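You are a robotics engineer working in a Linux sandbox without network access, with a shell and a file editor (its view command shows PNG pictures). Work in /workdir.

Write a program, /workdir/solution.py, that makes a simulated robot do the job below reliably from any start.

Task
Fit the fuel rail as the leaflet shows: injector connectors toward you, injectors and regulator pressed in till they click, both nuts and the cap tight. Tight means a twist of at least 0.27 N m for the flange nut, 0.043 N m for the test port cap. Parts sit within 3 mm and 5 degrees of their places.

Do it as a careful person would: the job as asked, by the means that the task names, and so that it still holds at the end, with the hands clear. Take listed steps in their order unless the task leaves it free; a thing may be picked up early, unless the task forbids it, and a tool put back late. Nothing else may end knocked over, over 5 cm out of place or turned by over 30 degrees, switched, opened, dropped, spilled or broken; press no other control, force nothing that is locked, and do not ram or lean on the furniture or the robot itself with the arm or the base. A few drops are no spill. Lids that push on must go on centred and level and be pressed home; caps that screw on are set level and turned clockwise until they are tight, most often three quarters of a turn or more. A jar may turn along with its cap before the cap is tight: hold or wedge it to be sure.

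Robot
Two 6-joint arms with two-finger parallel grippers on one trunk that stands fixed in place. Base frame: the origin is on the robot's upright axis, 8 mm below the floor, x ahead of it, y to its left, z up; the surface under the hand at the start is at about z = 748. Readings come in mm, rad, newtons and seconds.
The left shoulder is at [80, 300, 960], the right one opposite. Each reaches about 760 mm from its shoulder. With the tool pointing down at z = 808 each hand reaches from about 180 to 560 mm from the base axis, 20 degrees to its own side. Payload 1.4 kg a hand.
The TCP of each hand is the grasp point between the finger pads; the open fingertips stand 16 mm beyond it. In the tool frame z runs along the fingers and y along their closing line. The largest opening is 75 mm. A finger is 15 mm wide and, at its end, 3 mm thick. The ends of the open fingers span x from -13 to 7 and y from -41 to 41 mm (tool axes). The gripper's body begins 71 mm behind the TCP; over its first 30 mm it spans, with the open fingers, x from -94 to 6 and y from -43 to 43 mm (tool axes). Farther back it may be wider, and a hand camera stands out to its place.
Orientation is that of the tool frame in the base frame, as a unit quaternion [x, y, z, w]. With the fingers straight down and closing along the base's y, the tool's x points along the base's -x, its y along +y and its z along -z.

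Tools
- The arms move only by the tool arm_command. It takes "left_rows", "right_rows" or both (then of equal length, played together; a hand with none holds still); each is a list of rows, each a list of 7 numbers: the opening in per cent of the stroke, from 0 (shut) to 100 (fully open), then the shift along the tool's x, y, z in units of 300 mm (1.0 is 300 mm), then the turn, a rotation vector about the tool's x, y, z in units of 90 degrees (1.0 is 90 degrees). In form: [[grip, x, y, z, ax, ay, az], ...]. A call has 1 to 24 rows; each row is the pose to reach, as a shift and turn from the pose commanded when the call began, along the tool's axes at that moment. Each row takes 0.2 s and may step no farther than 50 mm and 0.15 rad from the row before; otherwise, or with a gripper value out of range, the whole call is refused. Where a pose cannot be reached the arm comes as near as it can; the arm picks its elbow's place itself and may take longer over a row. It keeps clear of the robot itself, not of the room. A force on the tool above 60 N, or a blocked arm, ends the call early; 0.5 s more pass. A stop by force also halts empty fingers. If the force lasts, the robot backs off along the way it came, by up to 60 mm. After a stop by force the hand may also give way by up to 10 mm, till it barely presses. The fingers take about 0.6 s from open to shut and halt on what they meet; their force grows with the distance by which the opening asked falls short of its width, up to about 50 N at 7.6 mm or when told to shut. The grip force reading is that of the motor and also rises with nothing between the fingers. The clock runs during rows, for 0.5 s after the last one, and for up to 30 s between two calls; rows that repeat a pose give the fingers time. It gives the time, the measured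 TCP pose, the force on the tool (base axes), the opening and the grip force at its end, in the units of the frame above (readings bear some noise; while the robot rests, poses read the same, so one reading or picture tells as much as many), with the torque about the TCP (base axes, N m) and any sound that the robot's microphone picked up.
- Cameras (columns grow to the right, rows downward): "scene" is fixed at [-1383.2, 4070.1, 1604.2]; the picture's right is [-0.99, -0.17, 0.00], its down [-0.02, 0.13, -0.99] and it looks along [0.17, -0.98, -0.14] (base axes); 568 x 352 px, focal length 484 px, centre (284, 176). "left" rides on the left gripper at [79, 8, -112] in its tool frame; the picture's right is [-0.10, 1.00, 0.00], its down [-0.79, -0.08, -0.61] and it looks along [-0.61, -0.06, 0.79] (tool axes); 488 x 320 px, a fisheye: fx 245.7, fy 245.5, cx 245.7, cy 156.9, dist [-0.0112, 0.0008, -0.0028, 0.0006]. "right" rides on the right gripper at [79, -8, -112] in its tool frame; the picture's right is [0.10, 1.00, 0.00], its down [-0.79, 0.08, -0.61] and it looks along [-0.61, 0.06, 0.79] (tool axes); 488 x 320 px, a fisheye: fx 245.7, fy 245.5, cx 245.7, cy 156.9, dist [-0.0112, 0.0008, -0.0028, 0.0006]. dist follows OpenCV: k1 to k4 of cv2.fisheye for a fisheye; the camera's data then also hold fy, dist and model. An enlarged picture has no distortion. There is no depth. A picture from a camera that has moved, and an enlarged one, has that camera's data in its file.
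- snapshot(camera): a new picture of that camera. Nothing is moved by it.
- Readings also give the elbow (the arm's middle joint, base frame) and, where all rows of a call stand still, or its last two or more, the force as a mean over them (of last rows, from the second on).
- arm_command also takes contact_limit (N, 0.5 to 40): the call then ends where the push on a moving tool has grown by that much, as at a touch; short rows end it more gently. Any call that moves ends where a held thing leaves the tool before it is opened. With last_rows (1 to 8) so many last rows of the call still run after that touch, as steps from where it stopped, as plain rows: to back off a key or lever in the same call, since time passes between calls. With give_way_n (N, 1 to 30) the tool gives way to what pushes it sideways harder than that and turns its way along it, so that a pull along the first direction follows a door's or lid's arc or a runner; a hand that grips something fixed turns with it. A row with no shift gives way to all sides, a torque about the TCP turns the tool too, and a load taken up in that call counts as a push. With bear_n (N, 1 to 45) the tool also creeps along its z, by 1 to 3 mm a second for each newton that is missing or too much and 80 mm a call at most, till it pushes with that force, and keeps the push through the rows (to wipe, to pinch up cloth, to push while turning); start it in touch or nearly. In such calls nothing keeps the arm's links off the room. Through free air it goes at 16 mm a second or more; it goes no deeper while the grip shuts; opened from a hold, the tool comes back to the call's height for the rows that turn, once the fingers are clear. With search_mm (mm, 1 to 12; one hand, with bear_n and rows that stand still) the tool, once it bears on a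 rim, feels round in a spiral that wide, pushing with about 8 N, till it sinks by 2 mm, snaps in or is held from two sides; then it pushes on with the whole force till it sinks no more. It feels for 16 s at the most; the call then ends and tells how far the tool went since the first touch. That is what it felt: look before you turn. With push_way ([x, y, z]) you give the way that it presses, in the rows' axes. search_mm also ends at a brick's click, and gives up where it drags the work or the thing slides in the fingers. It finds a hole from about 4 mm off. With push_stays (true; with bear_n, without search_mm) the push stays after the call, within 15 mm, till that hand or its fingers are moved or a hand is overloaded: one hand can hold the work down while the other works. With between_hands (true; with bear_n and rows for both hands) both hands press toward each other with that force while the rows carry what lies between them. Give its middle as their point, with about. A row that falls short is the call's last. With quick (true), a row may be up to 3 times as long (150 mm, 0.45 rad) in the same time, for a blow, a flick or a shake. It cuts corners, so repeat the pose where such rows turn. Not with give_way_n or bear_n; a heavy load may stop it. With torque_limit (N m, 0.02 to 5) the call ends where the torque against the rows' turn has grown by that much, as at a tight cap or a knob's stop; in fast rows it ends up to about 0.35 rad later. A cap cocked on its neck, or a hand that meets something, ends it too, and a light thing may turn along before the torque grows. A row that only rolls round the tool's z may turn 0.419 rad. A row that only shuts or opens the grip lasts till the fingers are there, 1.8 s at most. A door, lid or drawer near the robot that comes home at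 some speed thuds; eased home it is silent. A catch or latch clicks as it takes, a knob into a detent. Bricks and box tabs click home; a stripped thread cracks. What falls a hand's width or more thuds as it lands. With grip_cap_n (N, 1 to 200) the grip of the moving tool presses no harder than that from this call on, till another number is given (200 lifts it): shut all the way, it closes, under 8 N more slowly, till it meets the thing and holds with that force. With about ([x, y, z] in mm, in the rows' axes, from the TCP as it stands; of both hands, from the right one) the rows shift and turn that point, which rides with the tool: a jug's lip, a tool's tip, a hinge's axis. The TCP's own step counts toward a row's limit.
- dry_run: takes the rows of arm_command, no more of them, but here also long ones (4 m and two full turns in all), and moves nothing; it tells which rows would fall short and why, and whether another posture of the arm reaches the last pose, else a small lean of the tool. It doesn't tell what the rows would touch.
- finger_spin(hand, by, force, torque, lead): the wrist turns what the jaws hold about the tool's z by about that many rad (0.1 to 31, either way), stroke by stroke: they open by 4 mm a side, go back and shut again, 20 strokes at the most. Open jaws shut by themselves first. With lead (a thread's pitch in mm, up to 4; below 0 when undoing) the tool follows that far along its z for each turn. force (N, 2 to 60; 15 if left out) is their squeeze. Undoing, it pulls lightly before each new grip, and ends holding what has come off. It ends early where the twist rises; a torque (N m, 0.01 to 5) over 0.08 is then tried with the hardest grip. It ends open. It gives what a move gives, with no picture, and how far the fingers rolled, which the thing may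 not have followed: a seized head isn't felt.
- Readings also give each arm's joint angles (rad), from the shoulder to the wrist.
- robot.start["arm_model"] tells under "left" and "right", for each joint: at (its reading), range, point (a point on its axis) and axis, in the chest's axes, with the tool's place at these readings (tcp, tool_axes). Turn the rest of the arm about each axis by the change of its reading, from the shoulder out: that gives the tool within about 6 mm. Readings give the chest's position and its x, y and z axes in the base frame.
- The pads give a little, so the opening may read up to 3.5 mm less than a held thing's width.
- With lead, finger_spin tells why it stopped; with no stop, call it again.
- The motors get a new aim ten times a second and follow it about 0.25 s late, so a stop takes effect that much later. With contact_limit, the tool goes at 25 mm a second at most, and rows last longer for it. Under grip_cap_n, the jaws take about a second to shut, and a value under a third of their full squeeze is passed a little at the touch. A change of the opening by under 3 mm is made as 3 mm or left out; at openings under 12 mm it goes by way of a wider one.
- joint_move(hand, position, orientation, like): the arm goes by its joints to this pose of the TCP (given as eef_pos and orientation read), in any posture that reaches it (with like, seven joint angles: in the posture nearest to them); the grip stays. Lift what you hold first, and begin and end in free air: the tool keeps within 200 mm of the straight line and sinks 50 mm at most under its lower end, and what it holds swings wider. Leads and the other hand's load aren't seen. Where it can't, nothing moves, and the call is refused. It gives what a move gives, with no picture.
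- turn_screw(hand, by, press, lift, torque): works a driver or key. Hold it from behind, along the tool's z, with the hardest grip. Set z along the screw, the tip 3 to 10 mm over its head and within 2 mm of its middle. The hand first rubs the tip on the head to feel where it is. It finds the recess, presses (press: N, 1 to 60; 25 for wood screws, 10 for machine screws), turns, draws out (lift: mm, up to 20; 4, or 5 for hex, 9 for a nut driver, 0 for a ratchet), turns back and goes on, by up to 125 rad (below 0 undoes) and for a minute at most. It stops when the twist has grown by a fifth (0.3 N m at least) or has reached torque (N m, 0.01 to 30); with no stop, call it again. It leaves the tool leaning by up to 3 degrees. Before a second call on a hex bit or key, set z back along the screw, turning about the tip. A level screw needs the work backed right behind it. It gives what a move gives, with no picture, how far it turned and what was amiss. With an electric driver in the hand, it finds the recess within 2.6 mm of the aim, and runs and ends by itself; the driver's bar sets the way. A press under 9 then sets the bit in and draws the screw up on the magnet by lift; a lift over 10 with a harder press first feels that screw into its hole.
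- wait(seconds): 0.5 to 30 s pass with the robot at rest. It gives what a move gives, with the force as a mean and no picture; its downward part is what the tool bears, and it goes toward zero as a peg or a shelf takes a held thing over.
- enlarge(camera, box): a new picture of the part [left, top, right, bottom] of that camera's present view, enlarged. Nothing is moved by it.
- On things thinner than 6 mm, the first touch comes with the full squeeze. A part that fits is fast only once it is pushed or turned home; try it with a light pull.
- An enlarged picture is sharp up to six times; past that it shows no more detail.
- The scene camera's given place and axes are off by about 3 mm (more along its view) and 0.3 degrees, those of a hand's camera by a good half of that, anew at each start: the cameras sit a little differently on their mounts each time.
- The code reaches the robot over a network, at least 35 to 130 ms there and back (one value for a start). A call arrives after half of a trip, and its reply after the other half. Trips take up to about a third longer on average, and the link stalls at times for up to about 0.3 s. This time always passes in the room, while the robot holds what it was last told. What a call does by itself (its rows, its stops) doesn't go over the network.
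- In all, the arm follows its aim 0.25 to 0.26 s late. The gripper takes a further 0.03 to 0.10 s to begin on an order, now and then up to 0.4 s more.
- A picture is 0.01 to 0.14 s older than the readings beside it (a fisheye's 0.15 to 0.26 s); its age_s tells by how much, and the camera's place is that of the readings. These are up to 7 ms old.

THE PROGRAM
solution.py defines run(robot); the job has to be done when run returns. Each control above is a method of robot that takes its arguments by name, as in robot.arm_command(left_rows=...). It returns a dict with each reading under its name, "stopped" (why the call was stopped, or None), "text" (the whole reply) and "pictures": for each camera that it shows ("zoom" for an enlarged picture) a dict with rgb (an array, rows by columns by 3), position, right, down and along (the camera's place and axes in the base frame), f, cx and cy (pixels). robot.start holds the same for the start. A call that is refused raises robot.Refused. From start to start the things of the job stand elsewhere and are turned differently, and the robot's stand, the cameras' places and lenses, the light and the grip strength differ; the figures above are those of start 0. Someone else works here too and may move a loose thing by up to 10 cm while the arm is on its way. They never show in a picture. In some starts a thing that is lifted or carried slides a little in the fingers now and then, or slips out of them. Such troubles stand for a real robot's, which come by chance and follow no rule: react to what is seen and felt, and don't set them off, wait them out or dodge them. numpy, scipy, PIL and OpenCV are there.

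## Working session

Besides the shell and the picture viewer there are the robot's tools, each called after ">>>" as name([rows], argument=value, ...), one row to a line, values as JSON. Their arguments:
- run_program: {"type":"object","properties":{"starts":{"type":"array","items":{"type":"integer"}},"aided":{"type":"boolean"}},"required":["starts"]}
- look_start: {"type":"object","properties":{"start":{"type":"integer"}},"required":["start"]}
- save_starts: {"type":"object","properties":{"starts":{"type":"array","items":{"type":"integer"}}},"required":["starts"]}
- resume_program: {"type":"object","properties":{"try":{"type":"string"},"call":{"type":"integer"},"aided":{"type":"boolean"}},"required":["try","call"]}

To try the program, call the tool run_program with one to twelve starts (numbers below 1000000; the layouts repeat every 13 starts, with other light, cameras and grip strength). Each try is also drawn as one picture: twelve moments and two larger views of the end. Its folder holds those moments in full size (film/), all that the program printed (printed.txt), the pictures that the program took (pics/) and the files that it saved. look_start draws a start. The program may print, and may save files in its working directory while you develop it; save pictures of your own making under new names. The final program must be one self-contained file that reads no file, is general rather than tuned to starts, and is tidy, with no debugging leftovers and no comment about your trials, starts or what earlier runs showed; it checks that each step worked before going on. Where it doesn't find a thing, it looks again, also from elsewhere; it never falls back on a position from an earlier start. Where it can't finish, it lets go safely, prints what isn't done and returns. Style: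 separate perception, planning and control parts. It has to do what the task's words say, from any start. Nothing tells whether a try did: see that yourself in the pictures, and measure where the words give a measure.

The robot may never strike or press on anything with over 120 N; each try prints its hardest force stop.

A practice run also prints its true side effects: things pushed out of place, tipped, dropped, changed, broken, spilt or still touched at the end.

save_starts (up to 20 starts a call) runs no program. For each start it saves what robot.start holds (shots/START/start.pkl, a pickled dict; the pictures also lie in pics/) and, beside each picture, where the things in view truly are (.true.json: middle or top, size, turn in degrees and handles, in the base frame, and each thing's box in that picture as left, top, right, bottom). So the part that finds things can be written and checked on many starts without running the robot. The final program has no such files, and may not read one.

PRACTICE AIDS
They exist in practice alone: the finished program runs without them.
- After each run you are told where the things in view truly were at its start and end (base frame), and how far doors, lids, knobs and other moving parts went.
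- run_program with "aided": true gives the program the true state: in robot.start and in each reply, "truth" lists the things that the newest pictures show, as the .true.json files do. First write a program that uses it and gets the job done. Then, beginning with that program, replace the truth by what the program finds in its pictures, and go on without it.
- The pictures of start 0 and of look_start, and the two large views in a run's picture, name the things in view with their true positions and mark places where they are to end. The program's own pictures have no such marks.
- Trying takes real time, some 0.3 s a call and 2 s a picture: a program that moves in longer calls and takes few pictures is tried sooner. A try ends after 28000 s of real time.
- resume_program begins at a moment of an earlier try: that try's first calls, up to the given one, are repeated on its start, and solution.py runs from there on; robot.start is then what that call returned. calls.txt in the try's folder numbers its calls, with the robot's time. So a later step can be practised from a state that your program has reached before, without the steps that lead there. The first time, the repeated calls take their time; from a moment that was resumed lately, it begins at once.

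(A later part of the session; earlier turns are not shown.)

```bash
cd /workdir && cat src/k_handling.py
```

```text
SQUEEZE = {'seal': 200, 'injector': 200, 'spacer': 35, 'rail': 200, 'nut': 35, 'cap': 12, 'regulator': 200}
SEAL_PINCH, MOST_SAG = 1.5, 66.0


class Load:
    """A part in a hand: its pose in the tool frame, its width there, and whether it cannot swivel."""

    def __init__(self, part, frame, width, firm):
        self.part, self.frame, self.width, self.firm = part, frame, width, firm

    @property
    def middle(self):
        return self.part.at(self.frame).middle


class Observer(Station):
    """Measures things in close pictures."""

    @staticmethod
    def outline(thing):
        """Points that frame a thing for an enlarged picture."""
        balls = thing.balls()
        return (balls[:, None, :3] + balls[:, None, 3:] * np.vstack([np.eye(3), -np.eye(3)])).reshape(-1, 3)

    def see(self, thing, pictures, focus, doubt):
        """The pose of a thing, held or not, in close pictures; None if it doesn't show there."""
        guess, others = thing, self.world.solids(thing)
        for arm in self.arms.values():
            if arm.load and arm.load.part is thing:
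                guess, others = arm.held, others + [arm.hand]
            elif arm.load:
                others = self.world.solids(thing, arm.load.part) + [arm.hand, arm.held]
        fit = measure(guess, pictures, focus, doubt, others)
        dbg('   see', 'held' if guess is not thing else '', thing.kind, 'm %.2f n %d' % (fit.match, fit.count), carry(fit.thing.frame @ inverse(guess.frame), focus) - focus, difference(fit.thing.frame, guess.frame)[3:] / DEG)  #dev
        for picture in pictures: note('measure', picture=picture, thing=guess, fit=fit.thing, others=others, focus=focus, doubt=doubt, match=fit.match, held=guess is not thing)  #dev
        return fit.thing.frame if fit.match > 0.3 and fit.count > 20 else None

    def register(self, arm, thing, pictures, focus, doubt):
        """Corrects where the arm and its pictures are believed to be, from a known thing in them.

        Returns the pose of the thing as it is seen to be turned about the focus.
        """
        frame = self.see(thing, pictures, focus, doubt)
        if frame is None:
            raise Setback(f'the {thing.kind} is not where it was')
        shift = focus - carry(frame @ inverse(thing.frame), focus)
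        arm.model.local = arm.model.local + shift
        for picture in pictures:
            picture.repose(thing.frame @ inverse(frame) @ picture.camera)
        return shifted(frame, shift)

    def check_load(self, arm, pictures, shift, turn_deg):
        """Finds how the part sits in the hand."""
        part = arm.load.part
        doubt = spread((shift, 0.25, shift), (turn_deg / 3, turn_deg, turn_deg / 3), axes_of(arm.tool))
        doubt += spread(0, (0, 0, 2 * (part.kind in ('injector', 'nut'))), axes_of(arm.held.frame))
        if part.kind == 'seal' and len(pictures) == 1:
            doubt = spread((shift, shift, 0.1), 0.5, axes_of(pictures[0].camera))
        frame = self.see(part, pictures, carry(arm.tool, PAD_MIDDLE), doubt)
        if frame is None:
            raise Setback(f'the {part.kind} is not in the hand as it was taken')
        arm.load.frame = inverse(arm.tool) @ frame

    def mouths(self, arm, berth):
        """The points at which the load will meet its host."""
        if arm.load.part.kind == 'rail':
            return self.world.manifold.point([(STUD_X, y, STUD_TOP) for y in STUD_Y])
        return berth.mouth[None]

    def post_viewers(self, arm, berth):
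        """The arms whose cameras see the load over its berth; the free one is brought to look from aside."""
        mouths, viewers = self.mouths(arm, berth), []
        for viewer in (arm, self.other(arm)):
            try:
                if viewer is not arm:
                    points = np.vstack([mouth + ring_points(15, (1, 9), 5) for mouth in mouths])
                    self.view(points, (230, 300, 380, 470), [arm.camera], 0.4 * len(mouths), [viewer])
                self.register(viewer, berth.host, [viewer.look(mouths, 85)], berth.mouth, spread(2.5, 0.3))
                viewers.append(viewer)
            except Setback as setback:
                dbg('  no view', viewer.side, setback)  #dev
                continue
        return viewers

    def sight(self, arm, berth, viewers):
        """Finds where the load is against the mouth of its berth."""
        mouths, seen = self.mouths(arm, berth), []
        scenes = [np.vstack([self.outline(arm.held), berth.mouth + ring_points(20, [-20, 0], 6)])]
        scenes += [mouth + ring_points(30, [-45, 5], 6) for mouth in mouths if len(mouths) > 1]
        for viewer in viewers:
            pictures = [viewer.look(scene, 4) for scene in scenes[:1 if viewer is arm else None]]
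            try:
                self.register(viewer, berth.host, pictures, berth.mouth, spread(0.6, 0.2))
            except Setback:
                continue
            seen += pictures
        if not seen:
            raise Setback(f'the place of the {arm.load.part.kind} is not to be seen')
        self.check_load(arm, seen, 1.5, 3)
        dbg('  sight', arm.held.place - berth.mouth, truly(arm.robot, arm.load.part.kind, arm.held.middle))  #dev


class Handler(Observer):
    """Takes parts up and sets them down, guided by the hands' cameras."""

    def go_to(self, arm, tool, opening=FULL_OPENING):
        q, margin = arm.model.solve(shifted(tool, arm.model.local))
        if margin < 0.02:
            raise Setback(f'the {arm.side} arm cannot reach there')
        self.go(arm, q, opening)

    @staticmethod
    def home_in(arm, goal, point=ORIGIN, tolerance=1.2):
        for _ in range(3):
            arm.glide(goal, point=point)
            if length(arm.shortfall(point)) < tolerance:
                break

    def plan(self, part, seat, arm=None):
        """The first hop of the best way for a part, which the arm may be holding, to its seat."""
        held = arm and (arm.side, inverse(arm.load.frame), arm.load.width, arm.load.firm)
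        cost, hops = Relay(self.world, {side: arm.model for side, arm in self.arms.items()}, part, seat, held).plan()
        dbg(' plan', part.kind, '%.2f' % cost, desc(part, hops))  #dev
        if not hops:
            raise Setback(f'there is no way to bring the {part.kind} to its place')
        return hops[0]

    def grasp(self, part, hop):
        arm, grip, width, opening = self.arms[hop.side], hop.take_grip, hop.width, hop.take_opening

        def goal(back):
            return opened(part.frame @ grip, (opening - width) / 2) @ pose(-back * Z)

        upright = axis_of(part.frame)[2] > 0.99 and part.kind != 'injector'
        turn = (0.3, 0.3, 6 if part.kind == 'nut' else 1) if upright else (2, 2, 3)
        self.go_to(arm, part.frame @ grip @ pose(-BACK_OFF * Z), opening)
        for back, slack in ((16, 4), (0, 1)):
            pinch = carry(part.frame @ grip, PAD_MIDDLE)
            part.frame = self.register(arm, part, [arm.look(self.outline(part), 2 + 2 * slack)], pinch, spread(slack, turn))
            self.home_in(arm, goal(back), tolerance=1.3 + back)
        dbg('  at grip', arm.shortfall(), arm.force)  #dev
        arm.relax()
        rows = arm.line(arm.tool @ inverse(goal(0)) @ part.frame @ grip, 3)
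        shut = width - SEAL_PINCH if part.kind == 'seal' else 0
        arm.play(np.vstack([rows, rows[-1], rows[-1]]), np.r_[np.linspace(opening, width + 2, len(rows) + 1)[1:-1], [shut] * 3],
                 free=False, grip_cap_n=SQUEEZE[part.kind])
        dbg('  gripped', arm.width, round(width, 1), arm.shortfall(), arm.force)  #dev
        if not -5 < arm.width - width < 3:
            raise Setback(f'the {part.kind} is not between the fingers')
        across = (inverse(arm.tool) @ part.frame @ grip)[1, 3]
        arm.load = Load(part, pose(-across * Y) @ inverse(arm.tool) @ part.frame, width, hop.firm)
        return arm

    def twist(self, arm, berth):
        """Turns the load where it stands to its pose in the berth; False if the hand has no room for that."""
        foot = place_of(arm.load.frame)
        arm.relax()
        try:
            rows = arm.line(self.aim(arm, pose(arm.held.place, axes_of(berth.frame))), 25, foot)
        except Setback:
            return False
        if Router(self.world, arm.model, self.bystanders(arm), hand_balls(arm.width)).gaps(rows).min() < 1:
            return False
        arm.play(np.vstack([rows, rows[-1]]), free=False)
        dbg('  twisted', len(rows), difference(arm.held.frame, berth.frame) * U6)  #dev
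        return True

    def lift(self, arm, hop, seat):
        """Lifts the load; returns the hop, or another one if the part has shifted in the fingers."""
        arm.glide(shifted(arm.tool, 25 * Z), pace=5)
        self.check_load(arm, [arm.look(self.outline(arm.held))], 1.5, 3)
        strayed = difference(inverse(arm.load.frame), hop.take_grip)
        if length(strayed[:3]) > 4 or length(strayed[3:]) > 8 * DEG:
            return self.plan(arm.load.part, seat, arm)
        return hop

    def deliver(self, part, seat):
        """Moves a part, by as many hops as it takes, until it is held in the mouth of its seat."""
        for _ in range(8):
            arm = next((arm for arm in self.arms.values() if arm.load), None)
            hop = self.plan(part, seat, arm)
            if not arm:
                arm = self.grasp(part, hop)
                if not (hop.berth.holds(part) and self.twist(arm, hop.berth)):
                    hop = self.lift(arm, hop, seat)
                    self.set_down(arm, hop)
            else:
                self.set_down(arm, hop)
            if hop.berth is seat:
                return arm, hop
            self.lower(arm, hop.berth, -1.5)
            self.let_go(arm, hop.put_opening)
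            if not hop.berth.host:
                part.frame = self.world.rested(part).frame
        raise Setback(f'the {part.kind} cannot be taken as its place needs it')

    @staticmethod
    def aim(arm, goal, like=None):
        """The tool pose that has the load at the goal; a round part is turned about as in the like pose."""
        if arm.load.part.kind in ROUND:
            held = axes_of((arm.intended_tool if like is None else like) @ arm.load.frame)
            goal = pose(place_of(goal), swing(held[:, 2], axis_of(goal)) @ held)
        return goal @ inverse(arm.load.frame)

    def set_down(self, arm, hop):
        berth = hop.berth
        self.go_to(arm, shifted(self.aim(arm, berth.frame, berth.frame @ hop.put_grip), (berth.depth + HOVER) * Z))
        if berth.host:
            self.enter(arm, berth)
        else:
            arm.glide(self.aim(arm, shifted(berth.frame, 5 * Z)))

    def enter(self, arm, berth):
        """Brings the load, from above, some way into the mouth of a berth."""
        def move(height, pace):
            arm.glide(self.aim(arm, shifted(berth.frame, (berth.depth + height) * Z + aside)), None, pace,
                      place_of(arm.load.frame), height > 0)
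            dbg('  at', height, arm.held.place - berth.mouth, difference(arm.tool, self.aim(arm, berth.frame))[3:] / DEG, arm.force)  #dev
            return (berth.mouth - arm.held.place)[2]

        def astray():
            tips = carry(inverse(arm.tool), self.mouths(arm, berth))
            miss = carry(arm.tool, tips) - carry(self.aim(arm, berth.frame), tips)
            return length(miss[:, :2]).max() > 1.5 or axis_of(arm.held.frame)[2] < np.cos(1.5 * DEG)

        inside, aside = 0 if arm.load.part.kind in THREADED else min(7.0, berth.depth + 1), ORIGIN
        viewers = self.post_viewers(arm, berth)
        move(6, 8)
        for aside in np.vstack([ORIGIN, ORIGIN, ORIGIN, ring_points(1.3, [0], 4)]):
            self.sight(arm, berth, viewers)
            if astray():
                move(4, 5)
            if move(-3.5, 3) > min(1.5, inside - 3) and (inside < 5 or move(-inside, 3) > inside - 3.5):
                return
            arm.glide(shifted(arm.tool, 5 * Z), pace=4)
        raise Setback(f'the {arm.load.part.kind} does not go in')

    @staticmethod
    def lower(arm, berth, height):
        """Goes straight down until the load is at that height over its pose in the berth, or rests."""
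        arm.glide(shifted(arm.tool, (place_of(berth.frame) - arm.held.place + height)[2] * Z), pace=4, free=False)
        dbg('  lowered', arm.held.place - place_of(berth.frame), arm.force)  #dev

    @staticmethod
    def bear_down(arm, point, forces, snaps):
        """Pushes down by a point of the tool, harder and harder, until so many snaps are heard."""
        heard = arm.text.count('snap')
        for force in np.unique(np.minimum(forces, MOST_SAG / arm.kinematics.sag(arm.q))):
            if heard < snaps:
                arm.push(-force * Z, point)
                heard += arm.text.count('snap')
                dbg('  press %.0f' % force, difference(arm.tool @ pose(point), arm.intended_tool @ pose(point)) * U6, arm.force, arm.width)  #dev
        arm.push(ORIGIN, point)
        dbg('  eased', difference(arm.tool @ pose(point), arm.intended_tool @ pose(point)) * U6, arm.force)  #dev
        return heard + arm.text.count('snap')

    def press(self, arm, seat, forces, snaps=1):
        """Pushes the load down to its seat; returns how often it snapped."""
        self.lower(arm, seat, 0)
        return self.bear_down(arm, np.array(PAD_MIDDLE), forces, snaps)

    def tamp(self, part, spot, opening, forces):
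        """Presses on a spot of a part with the fingertips; returns the arm and whether it snapped."""
        options = [(*press_stance(self.world, arm.model, arm.q, spot, opening, self.world.without(part)), arm)
                   for arm in self.arms.values()]
        cost, tool, tip, arm = min(options, key=lambda option: option[0])
        if not np.isfinite(cost):
            raise Setback(f'no hand can press on the {part.kind}')
        dbg(' tamp', arm.side, cost, tip, arm.kinematics.sag(arm.model.solve(tool)[0]))  #dev
        self.go_to(arm, shifted(tool, 8 * Z) @ pose(-18 * Z), opening)
        self.register(arm, self.world.manifold, [arm.look(spot[None], 85)], spot, spread(2.5, 0.3))
        self.home_in(arm, shifted(tool, 7 * Z), tip, 2)
        arm.glide(tool, pace=3, free=False)
        heard = self.bear_down(arm, tip, forces, 1)
        arm.glide(shifted(tool, 6 * Z) @ pose(-25 * Z))
        return arm, heard

    def let_go(self, arm, opening):
        self.park(self.other(arm))
        arm.load.part.frame = arm.held.frame
        gap, arm.load = (opening - arm.load.width) / 2, None
        arm.relax()
        rows = np.vstack([arm.intended, arm.line(opened(arm.tool, gap), 2)])
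        arm.play(np.vstack([rows, rows[-1]]), np.r_[np.linspace(arm.width + 4, opening, len(rows)), opening], free=False)
        arm.glide(arm.tool @ pose(-BACK_OFF * Z))
```

```bash
cd /workdir && cat src/j_survey.py
```

```text
# =============================================================================
# The job
# =============================================================================

LANDMARKS = np.array([(0, y, BOSS_TOP + 1) for y in BOSS_Y] + [(STUD_X, y, STUD_TOP + 1) for y in STUD_Y]
                     + [(x, y, 58.5) for x in (-32, 100) for y in (-170, 0, 170)]
                     + [(-64, y, 7) for y in (-200, 0, 200)])
STOCK = {'seal block': 1, 'parts block': 1, 'driver': 1, 'leaflet': 1, 'rail': 1, 'injector': 4, 'regulator': 1}


class Station:
    """The two arms and what they know of the table: moves them about and makes them look."""

    def __init__(self, robot):
        self.arms = {side: Arm(robot, side) for side in ('left', 'right')}
        self.world = World()
        self.calibration = Calibration({side: arm.model for side, arm in self.arms.items()})
        self.album = []

    @staticmethod
    def parking(arm):
        return np.array([0.45 * arm.kinematics.sign, 0.0, 0.0, 1.35, 0, 0])

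    def other(self, arm):
        return next(other for other in self.arms.values() if other is not arm)

    def bystanders(self, arm, *left_out):
        """All but the left out things and the arm's own load; also the other arm, if it is at work."""
        other = self.other(arm)
        things = self.world.without(*left_out, *(each.load.part for each in (arm, other) if each.load))
        if other.load:
            things += [other.hand, arm_as_thing(other.model, other.q, BODY_BALLS, 25)]
            things += [other.held] * all(other.load.part is not thing for thing in left_out)
        return things

    def router(self, arm, opening=FULL_OPENING):
        balls = hand_balls(opening)
        if arm.load:
            balls = np.vstack([hand_balls(arm.width), arm.load.part.at(arm.load.frame).balls()])
        return Router(self.world, arm.model, self.bystanders(arm), balls)

    def move(self, arm, q, opening=FULL_OPENING):
        route = self.router(arm, arm.asked).route(arm.intended, q, self.router(arm, opening))
        if route is None:
            raise Setback(f'the {arm.side} arm finds no way')
        arm.travel(route, None if arm.load else opening)
        arm.model.local = ORIGIN

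    def park(self, arm):
        if travel_length(arm.q, self.parking(arm)) > 20:
            self.move(arm, self.parking(arm))

    def go(self, arm, q, opening=FULL_OPENING):
        """Takes an arm through free air, and an empty hand to the opening; an idle arm first makes way."""
        if not self.other(arm).load:
            self.park(self.other(arm))
        self.move(arm, q, opening)

    def gauge_camera(self, arm):
        views = []
        for opening in (14, 40, FULL_OPENING):
            arm.grip(opening)
            tips = carry(arm.tool, [(x, y * (opening / 2 + 14), z) for x, z in ((6, -35), (-25, 0), (6, 16))
                                    for y in (-1, 1)])
            views.append((arm.look(tips), arm.width))
        match = fit_mount(arm.model, arm.q, views)
        note('mount', views=views, match=match, mount=arm.model.mount, side=arm.side, q=arm.q)  #dev
        return match

    def sight_manifold(self, arm):
        pictures = [arm.look()]
        self.album.append((arm, arm.q, pictures[0]))
        if self.calibration.count(arm.side):
            pictures.append(arm.look(self.world.manifold.point(LANDMARKS), 15))
        found = self.calibration.sight(arm.side, arm.q, pictures)
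        self.world.manifold = self.calibration.manifold
        dbg('sight', arm.side, found, arm.model.errors[:6] / DEG, arm.model.errors[6:12])  #dev
        note('sight', side=arm.side, q=arm.q, pictures=pictures, found=found, sighting=self.calibration.sightings[-1:])  #dev
        return found

    def calibrate(self, arm):
        sign = arm.kinematics.sign
        for q in ([-0.6, 0.35, -0.37, 1.4, 0, -0.3], [-0.8, 0.45, -0.5, 1.4, 0, -0.35], [-0.3, 0.25, -0.2, 1.35, 0, -0.2]):
            arm.travel([np.array(q) * [sign, 1, 1, 1, sign, sign]])
            if self.gauge_camera(arm) and self.sight_manifold(arm):
                break
        else:
            raise Setback('the manifold is not to be seen')
        self.world.things = [make('unknown', self.world.manifold.frame, 1.0)]
        cameras = [arm.model.camera(arm.q)]
        for _ in range(12):
            if self.calibration.count(arm.side) >= 8:
                break
            q, _ = plan_view(self.router(arm), arm.q, self.world.manifold.point(LANDMARKS), (270, 340, 420), cameras)
            self.go(arm, q)
            cameras.append(arm.model.camera(arm.q))
            self.sight_manifold(arm)
        self.park(arm)

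    def pictures(self):
        for arm, q, picture in self.album:
            picture.repose(arm.model.camera(q))
        return [picture for _, _, picture in self.album]

    def view(self, points, distances, earlier=(), steepness=0.0, arms=None):
        """Takes the best placed arm to where its camera sees the points, and returns that arm."""
        options = []
        for arm in arms or self.arms.values():
            found = plan_view(self.router(arm), arm.intended, points, distances, earlier, steepness)
            if found:
                options.append((found[1] + 0.4 * (travel_length(arm.q, self.parking(arm)) > 20), arm, found[0]))
        if not options:
            raise Setback('there is no view of that place')
        _, arm, q = max(options, key=lambda option: option[0])
        self.go(arm, q)
        return arm

    def table_points(self, step, centre=ORIGIN, radius=np.inf):
        """A grid on what the arms can reach of the table."""
        points = level_grid((215, -700), (820, 700), step, self.world.table)
        reach = np.min([length(points - arm.kinematics.base) for arm in self.arms.values()], axis=0)
        near = (reach < 800) & (length((points - centre)[:, :2]) < radius)
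        return self.world.ground(points[near & (self.world.manifold.local(points)[:, 0] < 240)])

    def cover(self, points, pictures, times):
        """Adds pictures until each point shows in so many of them, as far as that can be done."""
        things = self.world.solids()
        points = points[np.all([thing.distance(points) > 6 for thing in things], axis=0)]

        def shown(picture):
            return picture.sees(points, things) & (length(points - picture.eye) < 470)

        counts = sum(map(shown, pictures), np.zeros(len(points), int))
        while (counts < times).any():
            left = points[counts < times]
            seed = left[np.argmax((length(left[:, None] - left) < 130).sum(axis=1))]
            patch = (length(points - seed) < 130) & (counts < times)
            earlier = [picture.camera for picture in pictures if picture.sees(seed[None], things)[0]]
            try:
                arm = self.view(points[patch][::patch.sum() // 20 + 1], (260, 330, 400), earlier, 0.5)
                pictures.append(arm.look())
                gained = shown(pictures[-1])
            except Setback:
                gained = np.zeros(len(points), bool)
            dbg('patch', seed, patch.sum(), len(left), gained[patch].sum())  #dev
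            counts += gained + times * patch * (gained[patch].sum() < max(4, 0.2 * patch.sum()))
        return pictures

    def inspect(self, kind, spot):
        """Looks closely from several sides; the part of that kind at the spot, or None."""
        world, pictures, merit = self.world, [], 0.0
        size = SHAPES[kind].size.max() * world.scale
        points = spot + ring_points(0.15 * size, (0, 0.1 * size), 6)
        while len(pictures) < 2 or 0.3 < merit < 0.62 and len(pictures) < 4:
            try:
                arm = self.view(points, (220, 280, 340), [picture.camera for picture in pictures], 1.2)
            except Setback:
                break
            pictures.append(arm.look(points, 0.55 * size + 8))
            fit, merit = (pose_injector(spot, pictures, world.scale, world.solids()) if kind == 'injector'
                          else pose_round(kind, spot, pictures, world.scale, world.solids()))
            merit *= world.clearance(fit.thing.balls(), [world.manifold] + world.of_kind(kind)) > -9
            dbg('inspect', kind, spot, arm.side, merit, fit.match, fit.count)  #dev
            note('inspect', kind=kind, spot=spot, pictures=pictures, thing=fit.thing, merit=merit, others=world.solids())  #dev
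        return world.rested(fit.thing) if merit > 0.46 else None

    def spots(self, kind, pictures, centre, radius):
        """Where a part of that kind may be, the likeliest first."""
        world = self.world
        if kind == 'injector':
            spots = green_spots(pictures, world.table, world.solids(), 4)
            return spots[length((spots - centre)[:, :2]) < radius]
        size = SHAPES[kind].size * world.scale
        places = self.table_points(size[0] / 9, centre, radius)
        colour = 'brass' if kind in ('regulator', 'nut') else 'dark'
        return round_spots(pictures, places + 0.45 * size.min() * Z, size[0] / 2, colour, world.solids(), 4)

    def hunt(self, kind, pictures, tried, centre=ORIGIN, radius=np.inf):
        """Finds one more part of that kind in the pictures and adds it to the world."""
        for spot in self.spots(kind, pictures, centre, radius):
            if all(length(spot - other) > 15 for other in tried):
                tried.append(spot)
                thing = self.inspect(kind, spot)
                if thing:
                    self.world.things.append(thing)
                    return thing
        return None

    def survey(self):
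        """Finds all that is on the table, with more pictures for as long as something is missing."""
        world, pictures = self.world, self.pictures()
        for times in (1, 3, 5):
            self.cover(self.table_points(25) + 16 * Z, pictures, times)
            for kind in ('seal block', 'parts block', 'rail', 'driver', 'leaflet'):
                if not world.of_kind(kind):
                    others = [world.manifold] + world.of_kind('seal block', 'parts block')
                    thing = find_standing(kind, pictures, world.manifold, others)
                    world.things += [thing, *load_of(thing)] if thing else []
            if world.of_kind('driver') and world.of_kind('leaflet'):
                world.of_kind('unknown')[0].frame = world.manifold.frame @ pose((150, 0, -90))
            tried = []
            while len(world.of_kind('injector')) < 4 and self.hunt('injector', pictures, tried):
                pass
            for block in world.of_kind('parts block'):
                upright = make('regulator', pose(block.point(REGULATOR_HOLE - SPIGOT * Z)), world.scale)
                views = best_views(pictures, upright.middle[None], world.solids(), 5)
                if not world.of_kind('regulator') and views and settle([upright], views, world.solids())[1] > 0.4:
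                    world.things += filter(None, [self.inspect('regulator', upright.middle)])
            if not world.of_kind('regulator'):
                self.hunt('regulator', pictures, [])
            missing = [kind for kind, count in STOCK.items() if len(world.of_kind(kind)) < count]
            dbg('missing', missing, len(pictures))  #dev
            if not missing:
                break
        self.album = []
        world.things = world.solids()[1:]
        return missing
```

```bash
cd /workdir && cat src/h_grasping.py
```

```text
# Points of the pad, in the tool frame, that may be laid on a part's axis.
FRONT_CORNER, PAD_TIP, BACK_CORNER = (3.3, 0, 12.5), (1, 0, 12.5), (-2.8, 0, 12.3)
PAD_MIDDLE, PAD_DEEP = (0, 0, 10), (-2, 0, 5)
BACK_OFF, HOVER = 40.0, 14.0
SIDE_GAPS = (9.0, 6.0, 3.5)
ROUND = ('seal', 'spacer', 'nut', 'cap', 'regulator')
THREADED = ('nut', 'cap')


def pinches(kind):
    """Rows of place, axes (y along the closing line), width, pad points, greatest tilt and cost."""
    level, edge = np.eye(3), (FRONT_CORNER, PAD_TIP, BACK_CORNER)
    return {
        'seal': [(9.0 * Z, level, 23.8, None, 50, 0)],
        'nut': [(7.2 * Z, level, 14.0, None, 50, 0)],
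        'cap': [(12 * Z, level, 14.4, None, 90, 0)],
        'spacer': [(18 * Z, level, 19.0, None, 90, 0)],
        'regulator': [(35.8 * Z, level, 34.2, None, 100, 0), (27.5 * Z, level, 39.6, (PAD_MIDDLE, PAD_DEEP), 150, 0.3),
                      (5.5 * Z, level, 12.8, edge, 180, 0.8)],
        'injector': [(z * Z, level, 22.4, (FRONT_CORNER, PAD_MIDDLE, BACK_CORNER), 165, cost)
                     for z, cost in ((25, 0.15), (31, 0.05), (40, 0), (51, 0.1))]
        + [((-8.65, 0, 47.8), rot(2, np.pi / 2), 39.7, (PAD_MIDDLE, PAD_DEEP), 100, 0.1),
           (72 * Z, level, 15.6, (PAD_TIP,), 90, 2.5), (11 * Z, level, 12.8, edge, 180, 0.6),
           ((-21, 0, 47.8), rot(0, np.pi / 2), 13.8, edge, 180, 0.5), ((-21, 0, 47.8), level, 17.0, edge, 180, 0.3)],
        'rail': [((0, y, 24.5), rot(1, lean * DEG) @ rot(2, np.pi / 2), width, (pad,), 70, abs(y) / 60 + abs(lean) / 150)
                 for y in (-15, 0, 15) for lean, width, pad in ((0, 21.5, PAD_DEEP), (45, 24.3, PAD_MIDDLE),
                                                                (-45, 24.3, PAD_MIDDLE))],
    }[kind]


def tilted_grip(place, axes, pad, tilt, turns):
    """Tool poses that lay a pad point on a place, tilted about the closing line and turned about z."""
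    pad = (1 + 3.3 * np.clip(np.sin(tilt), -1, 0.7), 0, 12.5) if pad is None else pad
    return pose(place, axes @ rot(2, turns) @ rot(1, np.pi - tilt)) @ pose(-np.array(pad))


class Grips:
    """The ways to hold a part: poses of the tool in its frame, [way, turn about a round part's axis]."""

    TURNS = np.arange(0, 360, 15) * DEG

    def __init__(self, tools, widths, costs):
        self.tools, self.widths, self.costs = np.array(tools), np.array(widths), np.array(costs)

    @staticmethod
    @lru_cache(maxsize=None)
    def of(kind, scale):
        part, rows = make(kind, np.eye(4), scale), []
        for place, axes, width, pads, most, cost in pinches(kind):
            turns = Grips.TURNS if length(place[:2]) == 0 and kind != 'rail' else np.array([0, np.pi])
            fingers = hand_balls(width * scale + np.array([3, 12, 21])).reshape(-1, 4)
            for tilt in np.arange(-most, most + 1, 15 if most > 100 else 10 if most > 50 else 5) * DEG:
                for pad in pads or [None]:
                    tools = tilted_grip(scale * np.array(place), axes, pad, tilt, turns)
                    balls = placed(tools, fingers)
                    gaps = (part.distance(balls[..., :3].reshape(-1, 3)).reshape(len(tools), -1) - fingers[:, 3]).min(axis=1)
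                    fault = cost + 0.15 * (pad in (FRONT_CORNER, BACK_CORNER))
                    ways = [tools][:int(gaps.min() > 1.3)] if kind in ROUND else tools[gaps > 1.3, None]
                    rows += [(way, width * scale, fault) for way in ways]
        return Grips(*zip(*rows))

    def with_held(self, tool, width, firm):
        """These ways and, as the last one, that in which the part is being held."""
        way = pose(axes=rot(2, Grips.TURNS[:self.tools.shape[1]])) @ tool
        return Grips([*self.tools, way], [*self.widths, width], [*self.costs, 0 if firm else 1])


def padded_hand(opening):
    """The bulk of the hand, with more to spare the farther from the fingertips."""
    balls = hand_balls(opening)
    balls[..., 3] += 0.045 * (16 - balls[..., 2])
    return balls


def reach_cost(margin):
    return np.where(margin < JOINT_MARGIN, np.inf, 4 * np.maximum(0.2 - margin, 0))


def opened(tools, gap):
    """The poses for fingers that stand off by gap: drawn back so that the lower one keeps its height."""
    back = gap * np.minimum(np.abs(tools[..., 2, 1]) / np.maximum(-tools[..., 2, 2], 0.1), 1.2)
    return tools @ pose(-np.multiply.outer(back, Z))


def rate_stances(world, model, tools, widths, things, lift):
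    """The cost of each tool pose, with its way in along the fingers and its way up, and its best opening."""
    def room_at(stops, rows, opening):
        room = np.full(len(rows), 6.0)
        for stop in stops:
            free = room > 0
            balls = arm_balls(model, model.solve(stop[rows[free]])[0], padded_hand(opening[free]))
            room[free] = np.minimum(room[free], world.clearance(balls, things, 6))
        return room

    backed, lifted = tools @ pose(-BACK_OFF * Z), shifted(tools, lift * Z)
    base = reach_cost(model.solve(np.stack([tools, backed, lifted]))[1].min(axis=0))
    rows = np.flatnonzero(np.isfinite(base) & (place_of(backed)[:, 0] > 200))
    shut = room_at([tools, shifted(tools, lift / 2 * Z), lifted], rows, widths[rows])
    rows, shut = rows[shut > 0.3], shut[shut > 0.3]
    costs, openings = np.full(len(tools), np.inf), np.zeros(len(tools))
    for gap, squeeze in zip(SIDE_GAPS, (0, 0.15, 0.5)):
        stops = [opened(tools, gap), tools @ pose(-BACK_OFF / 2 * Z), backed]
        room = np.minimum(shut, room_at(stops, rows, widths[rows] + 2 * gap))
        cost = base[rows] + squeeze + np.where(room > 0.3, 0.3 * np.maximum(3 - room, 0), np.inf)
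        better = cost < costs[rows]
        costs[rows[better]], openings[rows[better]] = cost[better], widths[rows[better]] + 2 * gap
        again = room < np.minimum(shut, 3)
        rows, shut = rows[again], shut[again]
    return costs, openings


def press_stance(world, model, start, spot, opening, things):
    """The cost, the tool pose and the point of the tool for pressing down on a spot with the fingertips."""
    tilts = np.arange(-30, 61, 10) * DEG
    tips = np.repeat([(1 + 5 * np.sign(tilt), 0, 16) for tilt in tilts], 24, axis=0)
    tools = np.concatenate([tilted_grip(spot, np.eye(3), tip, tilt, np.arange(24) * np.pi / 12)
                            for tilt, tip in zip(tilts, tips[::24])])
    q, margins = model.solve(np.stack([tools, shifted(tools, 10 * Z), tools @ pose(-BACK_OFF * Z)]))
    room = world.clearance(arm_balls(model, q, padded_hand(opening)), things, 8).min(axis=0)
    costs = (reach_cost(margins.min(axis=0)) + np.where(room > 1, 0.1 * (8 - room), np.inf)
             + 0.5 * model.kinematics.sag(q[0]) + travel_length(start, q[0]) / 2000)
    return costs.min(), tools[costs.argmin()], tips[costs.argmin()]


def lying_injector(side):
    """The pose of an injector that lies on one side with its middle over the origin."""
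    return pose((-40, 0, 11.2), rot(1, np.pi / 2) @ rot(2, side * 95.5 * DEG))


def flat_spots(world, part, radius):
    """Free, level places between and on the things; all that lies between them is table."""
    others = world.without(part)
    feet = np.vstack([thing.point(rectangle(*(0.8 * thing.shape.size * side for side in (-0.5, 0.5)), 0)
                                  + thing.shape.middle)[:, :2] for thing in others])
    sides = ConvexHull(feet).equations
    spots = level_grid((260, -600), (620, 600), 12, 0)
    spots = world.ground(spots[(spots[:, :2] @ sides[:, :2].T + sides[:, 2]).max(axis=1) < 0])
    rims = world.ground((spots[:, None] + ring_points(radius, [0], 8)).reshape(-1, 3)).reshape(len(spots), 8, 3)
    spots = spots[(np.abs(rims[..., 2] - spots[:, 2:]).max(axis=1) < 1.5) & (world.manifold.distance(spots) > 3)]
    room = np.min([thing.distance(spots + 30 * Z, 100) for thing in others if 'block' not in thing.kind], axis=0)
    for block in world.of_kind('seal block', 'parts block'):
        bumps = [thing.place for thing in load_of(block)]
        holes = block.point(INJECTOR_HOLES if block.kind == 'seal block' else [REGULATOR_HOLE])
        room = np.minimum(room, length(spots[:, None] - np.vstack([bumps, holes] if radius < 30 else bumps)).min(axis=1) + 8)
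    spots, room = spots[room > radius + 18], room[room > radius + 18]
    return spots[summits(spots, np.minimum(room, radius + 50) / 150 + 3 - length(spots[:, :2] - (360, 0)) / 300, 85, 12)]


class Berth:
    """A pose at which a part may be set down, at a fee; it goes by depth into or onto its host."""

    def __init__(self, frame, fee=0.0, host=None, depth=0.0):
        self.frame, self.fee, self.host, self.depth = frame, fee, host, depth

    @property
    def mouth(self):
        return place_of(self.frame) + self.depth * Z

    def holds(self, part):
        """Whether the part is in this berth, however far it is turned or pushed home."""
        offset = part.place - place_of(self.frame)
        return self.depth > 0 and length(offset[:2]) < 5 and -5 < offset[2] < self.depth and axis_of(part.frame)[2] > 0.94


def stations(world, part, seat):
    """Berths at which a part may be put down to be taken up anew."""
    scale, yaws = world.scale, pose(axes=rot(2, np.arange(12) * np.pi / 6))

    def lying(rests, fee):
        return [Berth(pose(spot) @ yaw @ pose(scale * place_of(rest), axes_of(rest)), fee)
                for spot in flat_spots(world, part, 34) for rest in rests for yaw in yaws]

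    def empty(place):
        return all(length((thing.place - place)[:2]) > 25 for thing in world.of_kind(part.kind) if thing is not part)

    if part.kind == 'injector':
        holes = [(block, block.point(hole - NOZZLE * Z), 0.9) for block in world.of_kind('seal block')
                 for hole in INJECTOR_HOLES]
        holes += [(world.manifold, place, 0.4 if length(place - place_of(seat.frame)) > 5 else -0.4)
                  for place in world.manifold.point(SEATS['injector'])]
        return lying([lying_injector(side) for side in (-1, 1)], 0.1) + [
            Berth(pose(place) @ yaw, fee, host, seat.depth) for host, place, fee in holes if empty(place) for yaw in yaws]
    if part.kind == 'regulator':
        return lying([pose((-27.5, 0, 19.8), rot(1, np.pi / 2))], 1.0) + [
            Berth(pose(block.point(REGULATOR_HOLE - SPIGOT * Z)), 0.3, block, seat.depth)
            for block in world.of_kind('parts block')]
    if part.kind == 'rail':
        return [Berth(part.frame @ yaws[6], 0.5)]
    return [Berth(pose(spot) @ yaw, 0.1) for spot in flat_spots(world, part, 15) for yaw in yaws[:1 + (part.kind == 'nut')]]


class Hop:
    """One arm takes a part up in one grip and sets it down at a berth."""

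    def __init__(self, side, width, firm, take, put, berth):
        self.side, self.width, self.firm, self.berth = side, width, firm, berth
        (self.take_grip, self.take_opening), (self.put_grip, self.put_opening) = take, put


class Relay:
    """Finds the cheapest chain of hops that brings a part to its seat.

    Costs are first guessed from reach alone, and worked out only for the places of the best chain.
    """

    def __init__(self, world, models, part, seat, held=None):
        """held: the side, the tool's pose in the part's frame, the width and firmness, if the part is in a hand."""
        self.world, self.models, self.part, self.held = world, models, part, held
        self.grips = Grips.of(part.kind, round(part.scale, 3))
        if held:
            self.grips = self.grips.with_held(*held[1:])
        self.berths, self.rated = [], {}
        self.costs = {side: np.zeros((0, len(self.grips.costs))) for side in models}
        self._add([Berth(part.frame, depth=10), seat])
        for side in models if held else ():
            self.costs[side][0], self.rated[side, 0] = np.inf, np.zeros((2, len(self.grips.costs)), int)
            self.costs[side][0, -1] = 0 if side == held[0] else np.inf

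    def _guess(self, side, frame):
        tools = frame @ self.grips.tools
        costs = np.full(tools.shape[:2], np.inf)
        fair = (axis_of(tools)[..., 2] < 0.1) & (length(place_of(tools) - self.models[side].kinematics.base) < 790)
        fair[fair] = (placed(tools[fair], BODY_BALLS) @ [0, 0, 1, -1]).min(axis=-1) > self.world.table + 5
        tilt = angle_between(axis_of(tools[fair]), -Z)
        costs[fair] = (reach_cost(self.models[side].solve(tools[fair])[1]) + 0.3 * tilt ** 2
                       + 0.6 * np.abs(axis_of(tools[fair], 1)[:, 2]))
        return costs

    def _add(self, berths):
        self.berths += berths
        for side, costs in self.costs.items():
            self.costs[side] = np.vstack([costs] + [self._guess(side, berth.frame).min(axis=1) for berth in berths])

    def _rate(self, side, place):
        frame, model = self.berths[place].frame, self.models[side]
        costs = self._guess(side, frame)
        openings = np.zeros(costs.shape)
        ways, turns = np.nonzero(np.isfinite(costs))
        tools = frame @ self.grips.tools[ways, turns]
        exact, openings[ways, turns] = rate_stances(self.world, model, tools, self.grips.widths[ways],
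                                                    self.world.without(self.part), self.berths[place].depth + HOVER)
        q, margins = model.solve(tools)
        pressed = place == 1 and self.part.kind in ('injector', 'regulator')
        costs[ways, turns] += exact - reach_cost(margins) + 0.2 * pressed * model.kinematics.sag(q)
        if self.part.kind == 'nut' and place == 0:
            costs[:, np.arange(len(Grips.TURNS)) % 4 > 0] = np.inf
        if self.part.kind in THREADED and place == 1:
            stroke = np.cumprod([np.roll(costs, turns, axis=1) < 1.5 for turns in range(1, 9)], axis=0)
            costs += np.tensordot([0.6, 0.4, 0.3, 0.2, 0.05, 0.05, 0.05, 0.05], 1 - stroke, 1)
        best = costs.argmin(axis=1)
        self.costs[side][place] = costs.min(axis=1)
        self.rated[side, place] = best, openings[np.arange(len(best)), best]

    def _chain(self):
        """The cheapest chain by the present costs, as rows of side, way, place and next place."""
        fees = np.array([berth.fee for berth in self.berths])
        to_go = np.full(len(fees), np.inf)
        to_go[1] = 0
        steps = {}
        for _ in range(5):
            for side, costs in self.costs.items():
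                onward = costs + (to_go + fees)[:, None]
                onward[0] = np.inf
                goals = onward.argmin(axis=0)
                total = 1 + costs + onward.min(axis=0) + self.grips.costs
                ways, least = total.argmin(axis=1), total.min(axis=1)
                for place in np.flatnonzero(least < to_go):
                    to_go[place], steps[place] = least[place], (side, ways[place], place, goals[ways[place]])
        chain = [steps[0]] if 0 in steps else []
        while chain and chain[-1][3] in steps:
            chain.append(steps[chain[-1][3]])
        return to_go[0], chain

    def _search(self):
        while True:
            cost, chain = self._chain()
            unrated = [(side, place) for side, _, *places in chain for place in places if (side, place) not in self.rated]
            if not unrated:
                return cost, chain
            self._rate(*min(unrated, key=lambda pair: pair[1]))

    def _stance(self, side, way, place):
        turns, openings = self.rated[side, place]
        return self.grips.tools[way, turns[way]], openings[way]

    def plan(self, good_enough=2.2):
        """The cost and the hops; none if there is no chain."""
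        cost, chain = self._search()
        if cost > good_enough:
            self._add(stations(self.world, self.part, self.berths[1]))
            cost, chain = self._search()
        return cost, [Hop(side, self.grips.widths[way], self.grips.costs[way] < 1, self._stance(side, way, place),
                          self._stance(side, way, goal), self.berths[goal])
                      for side, way, place, goal in chain]
```

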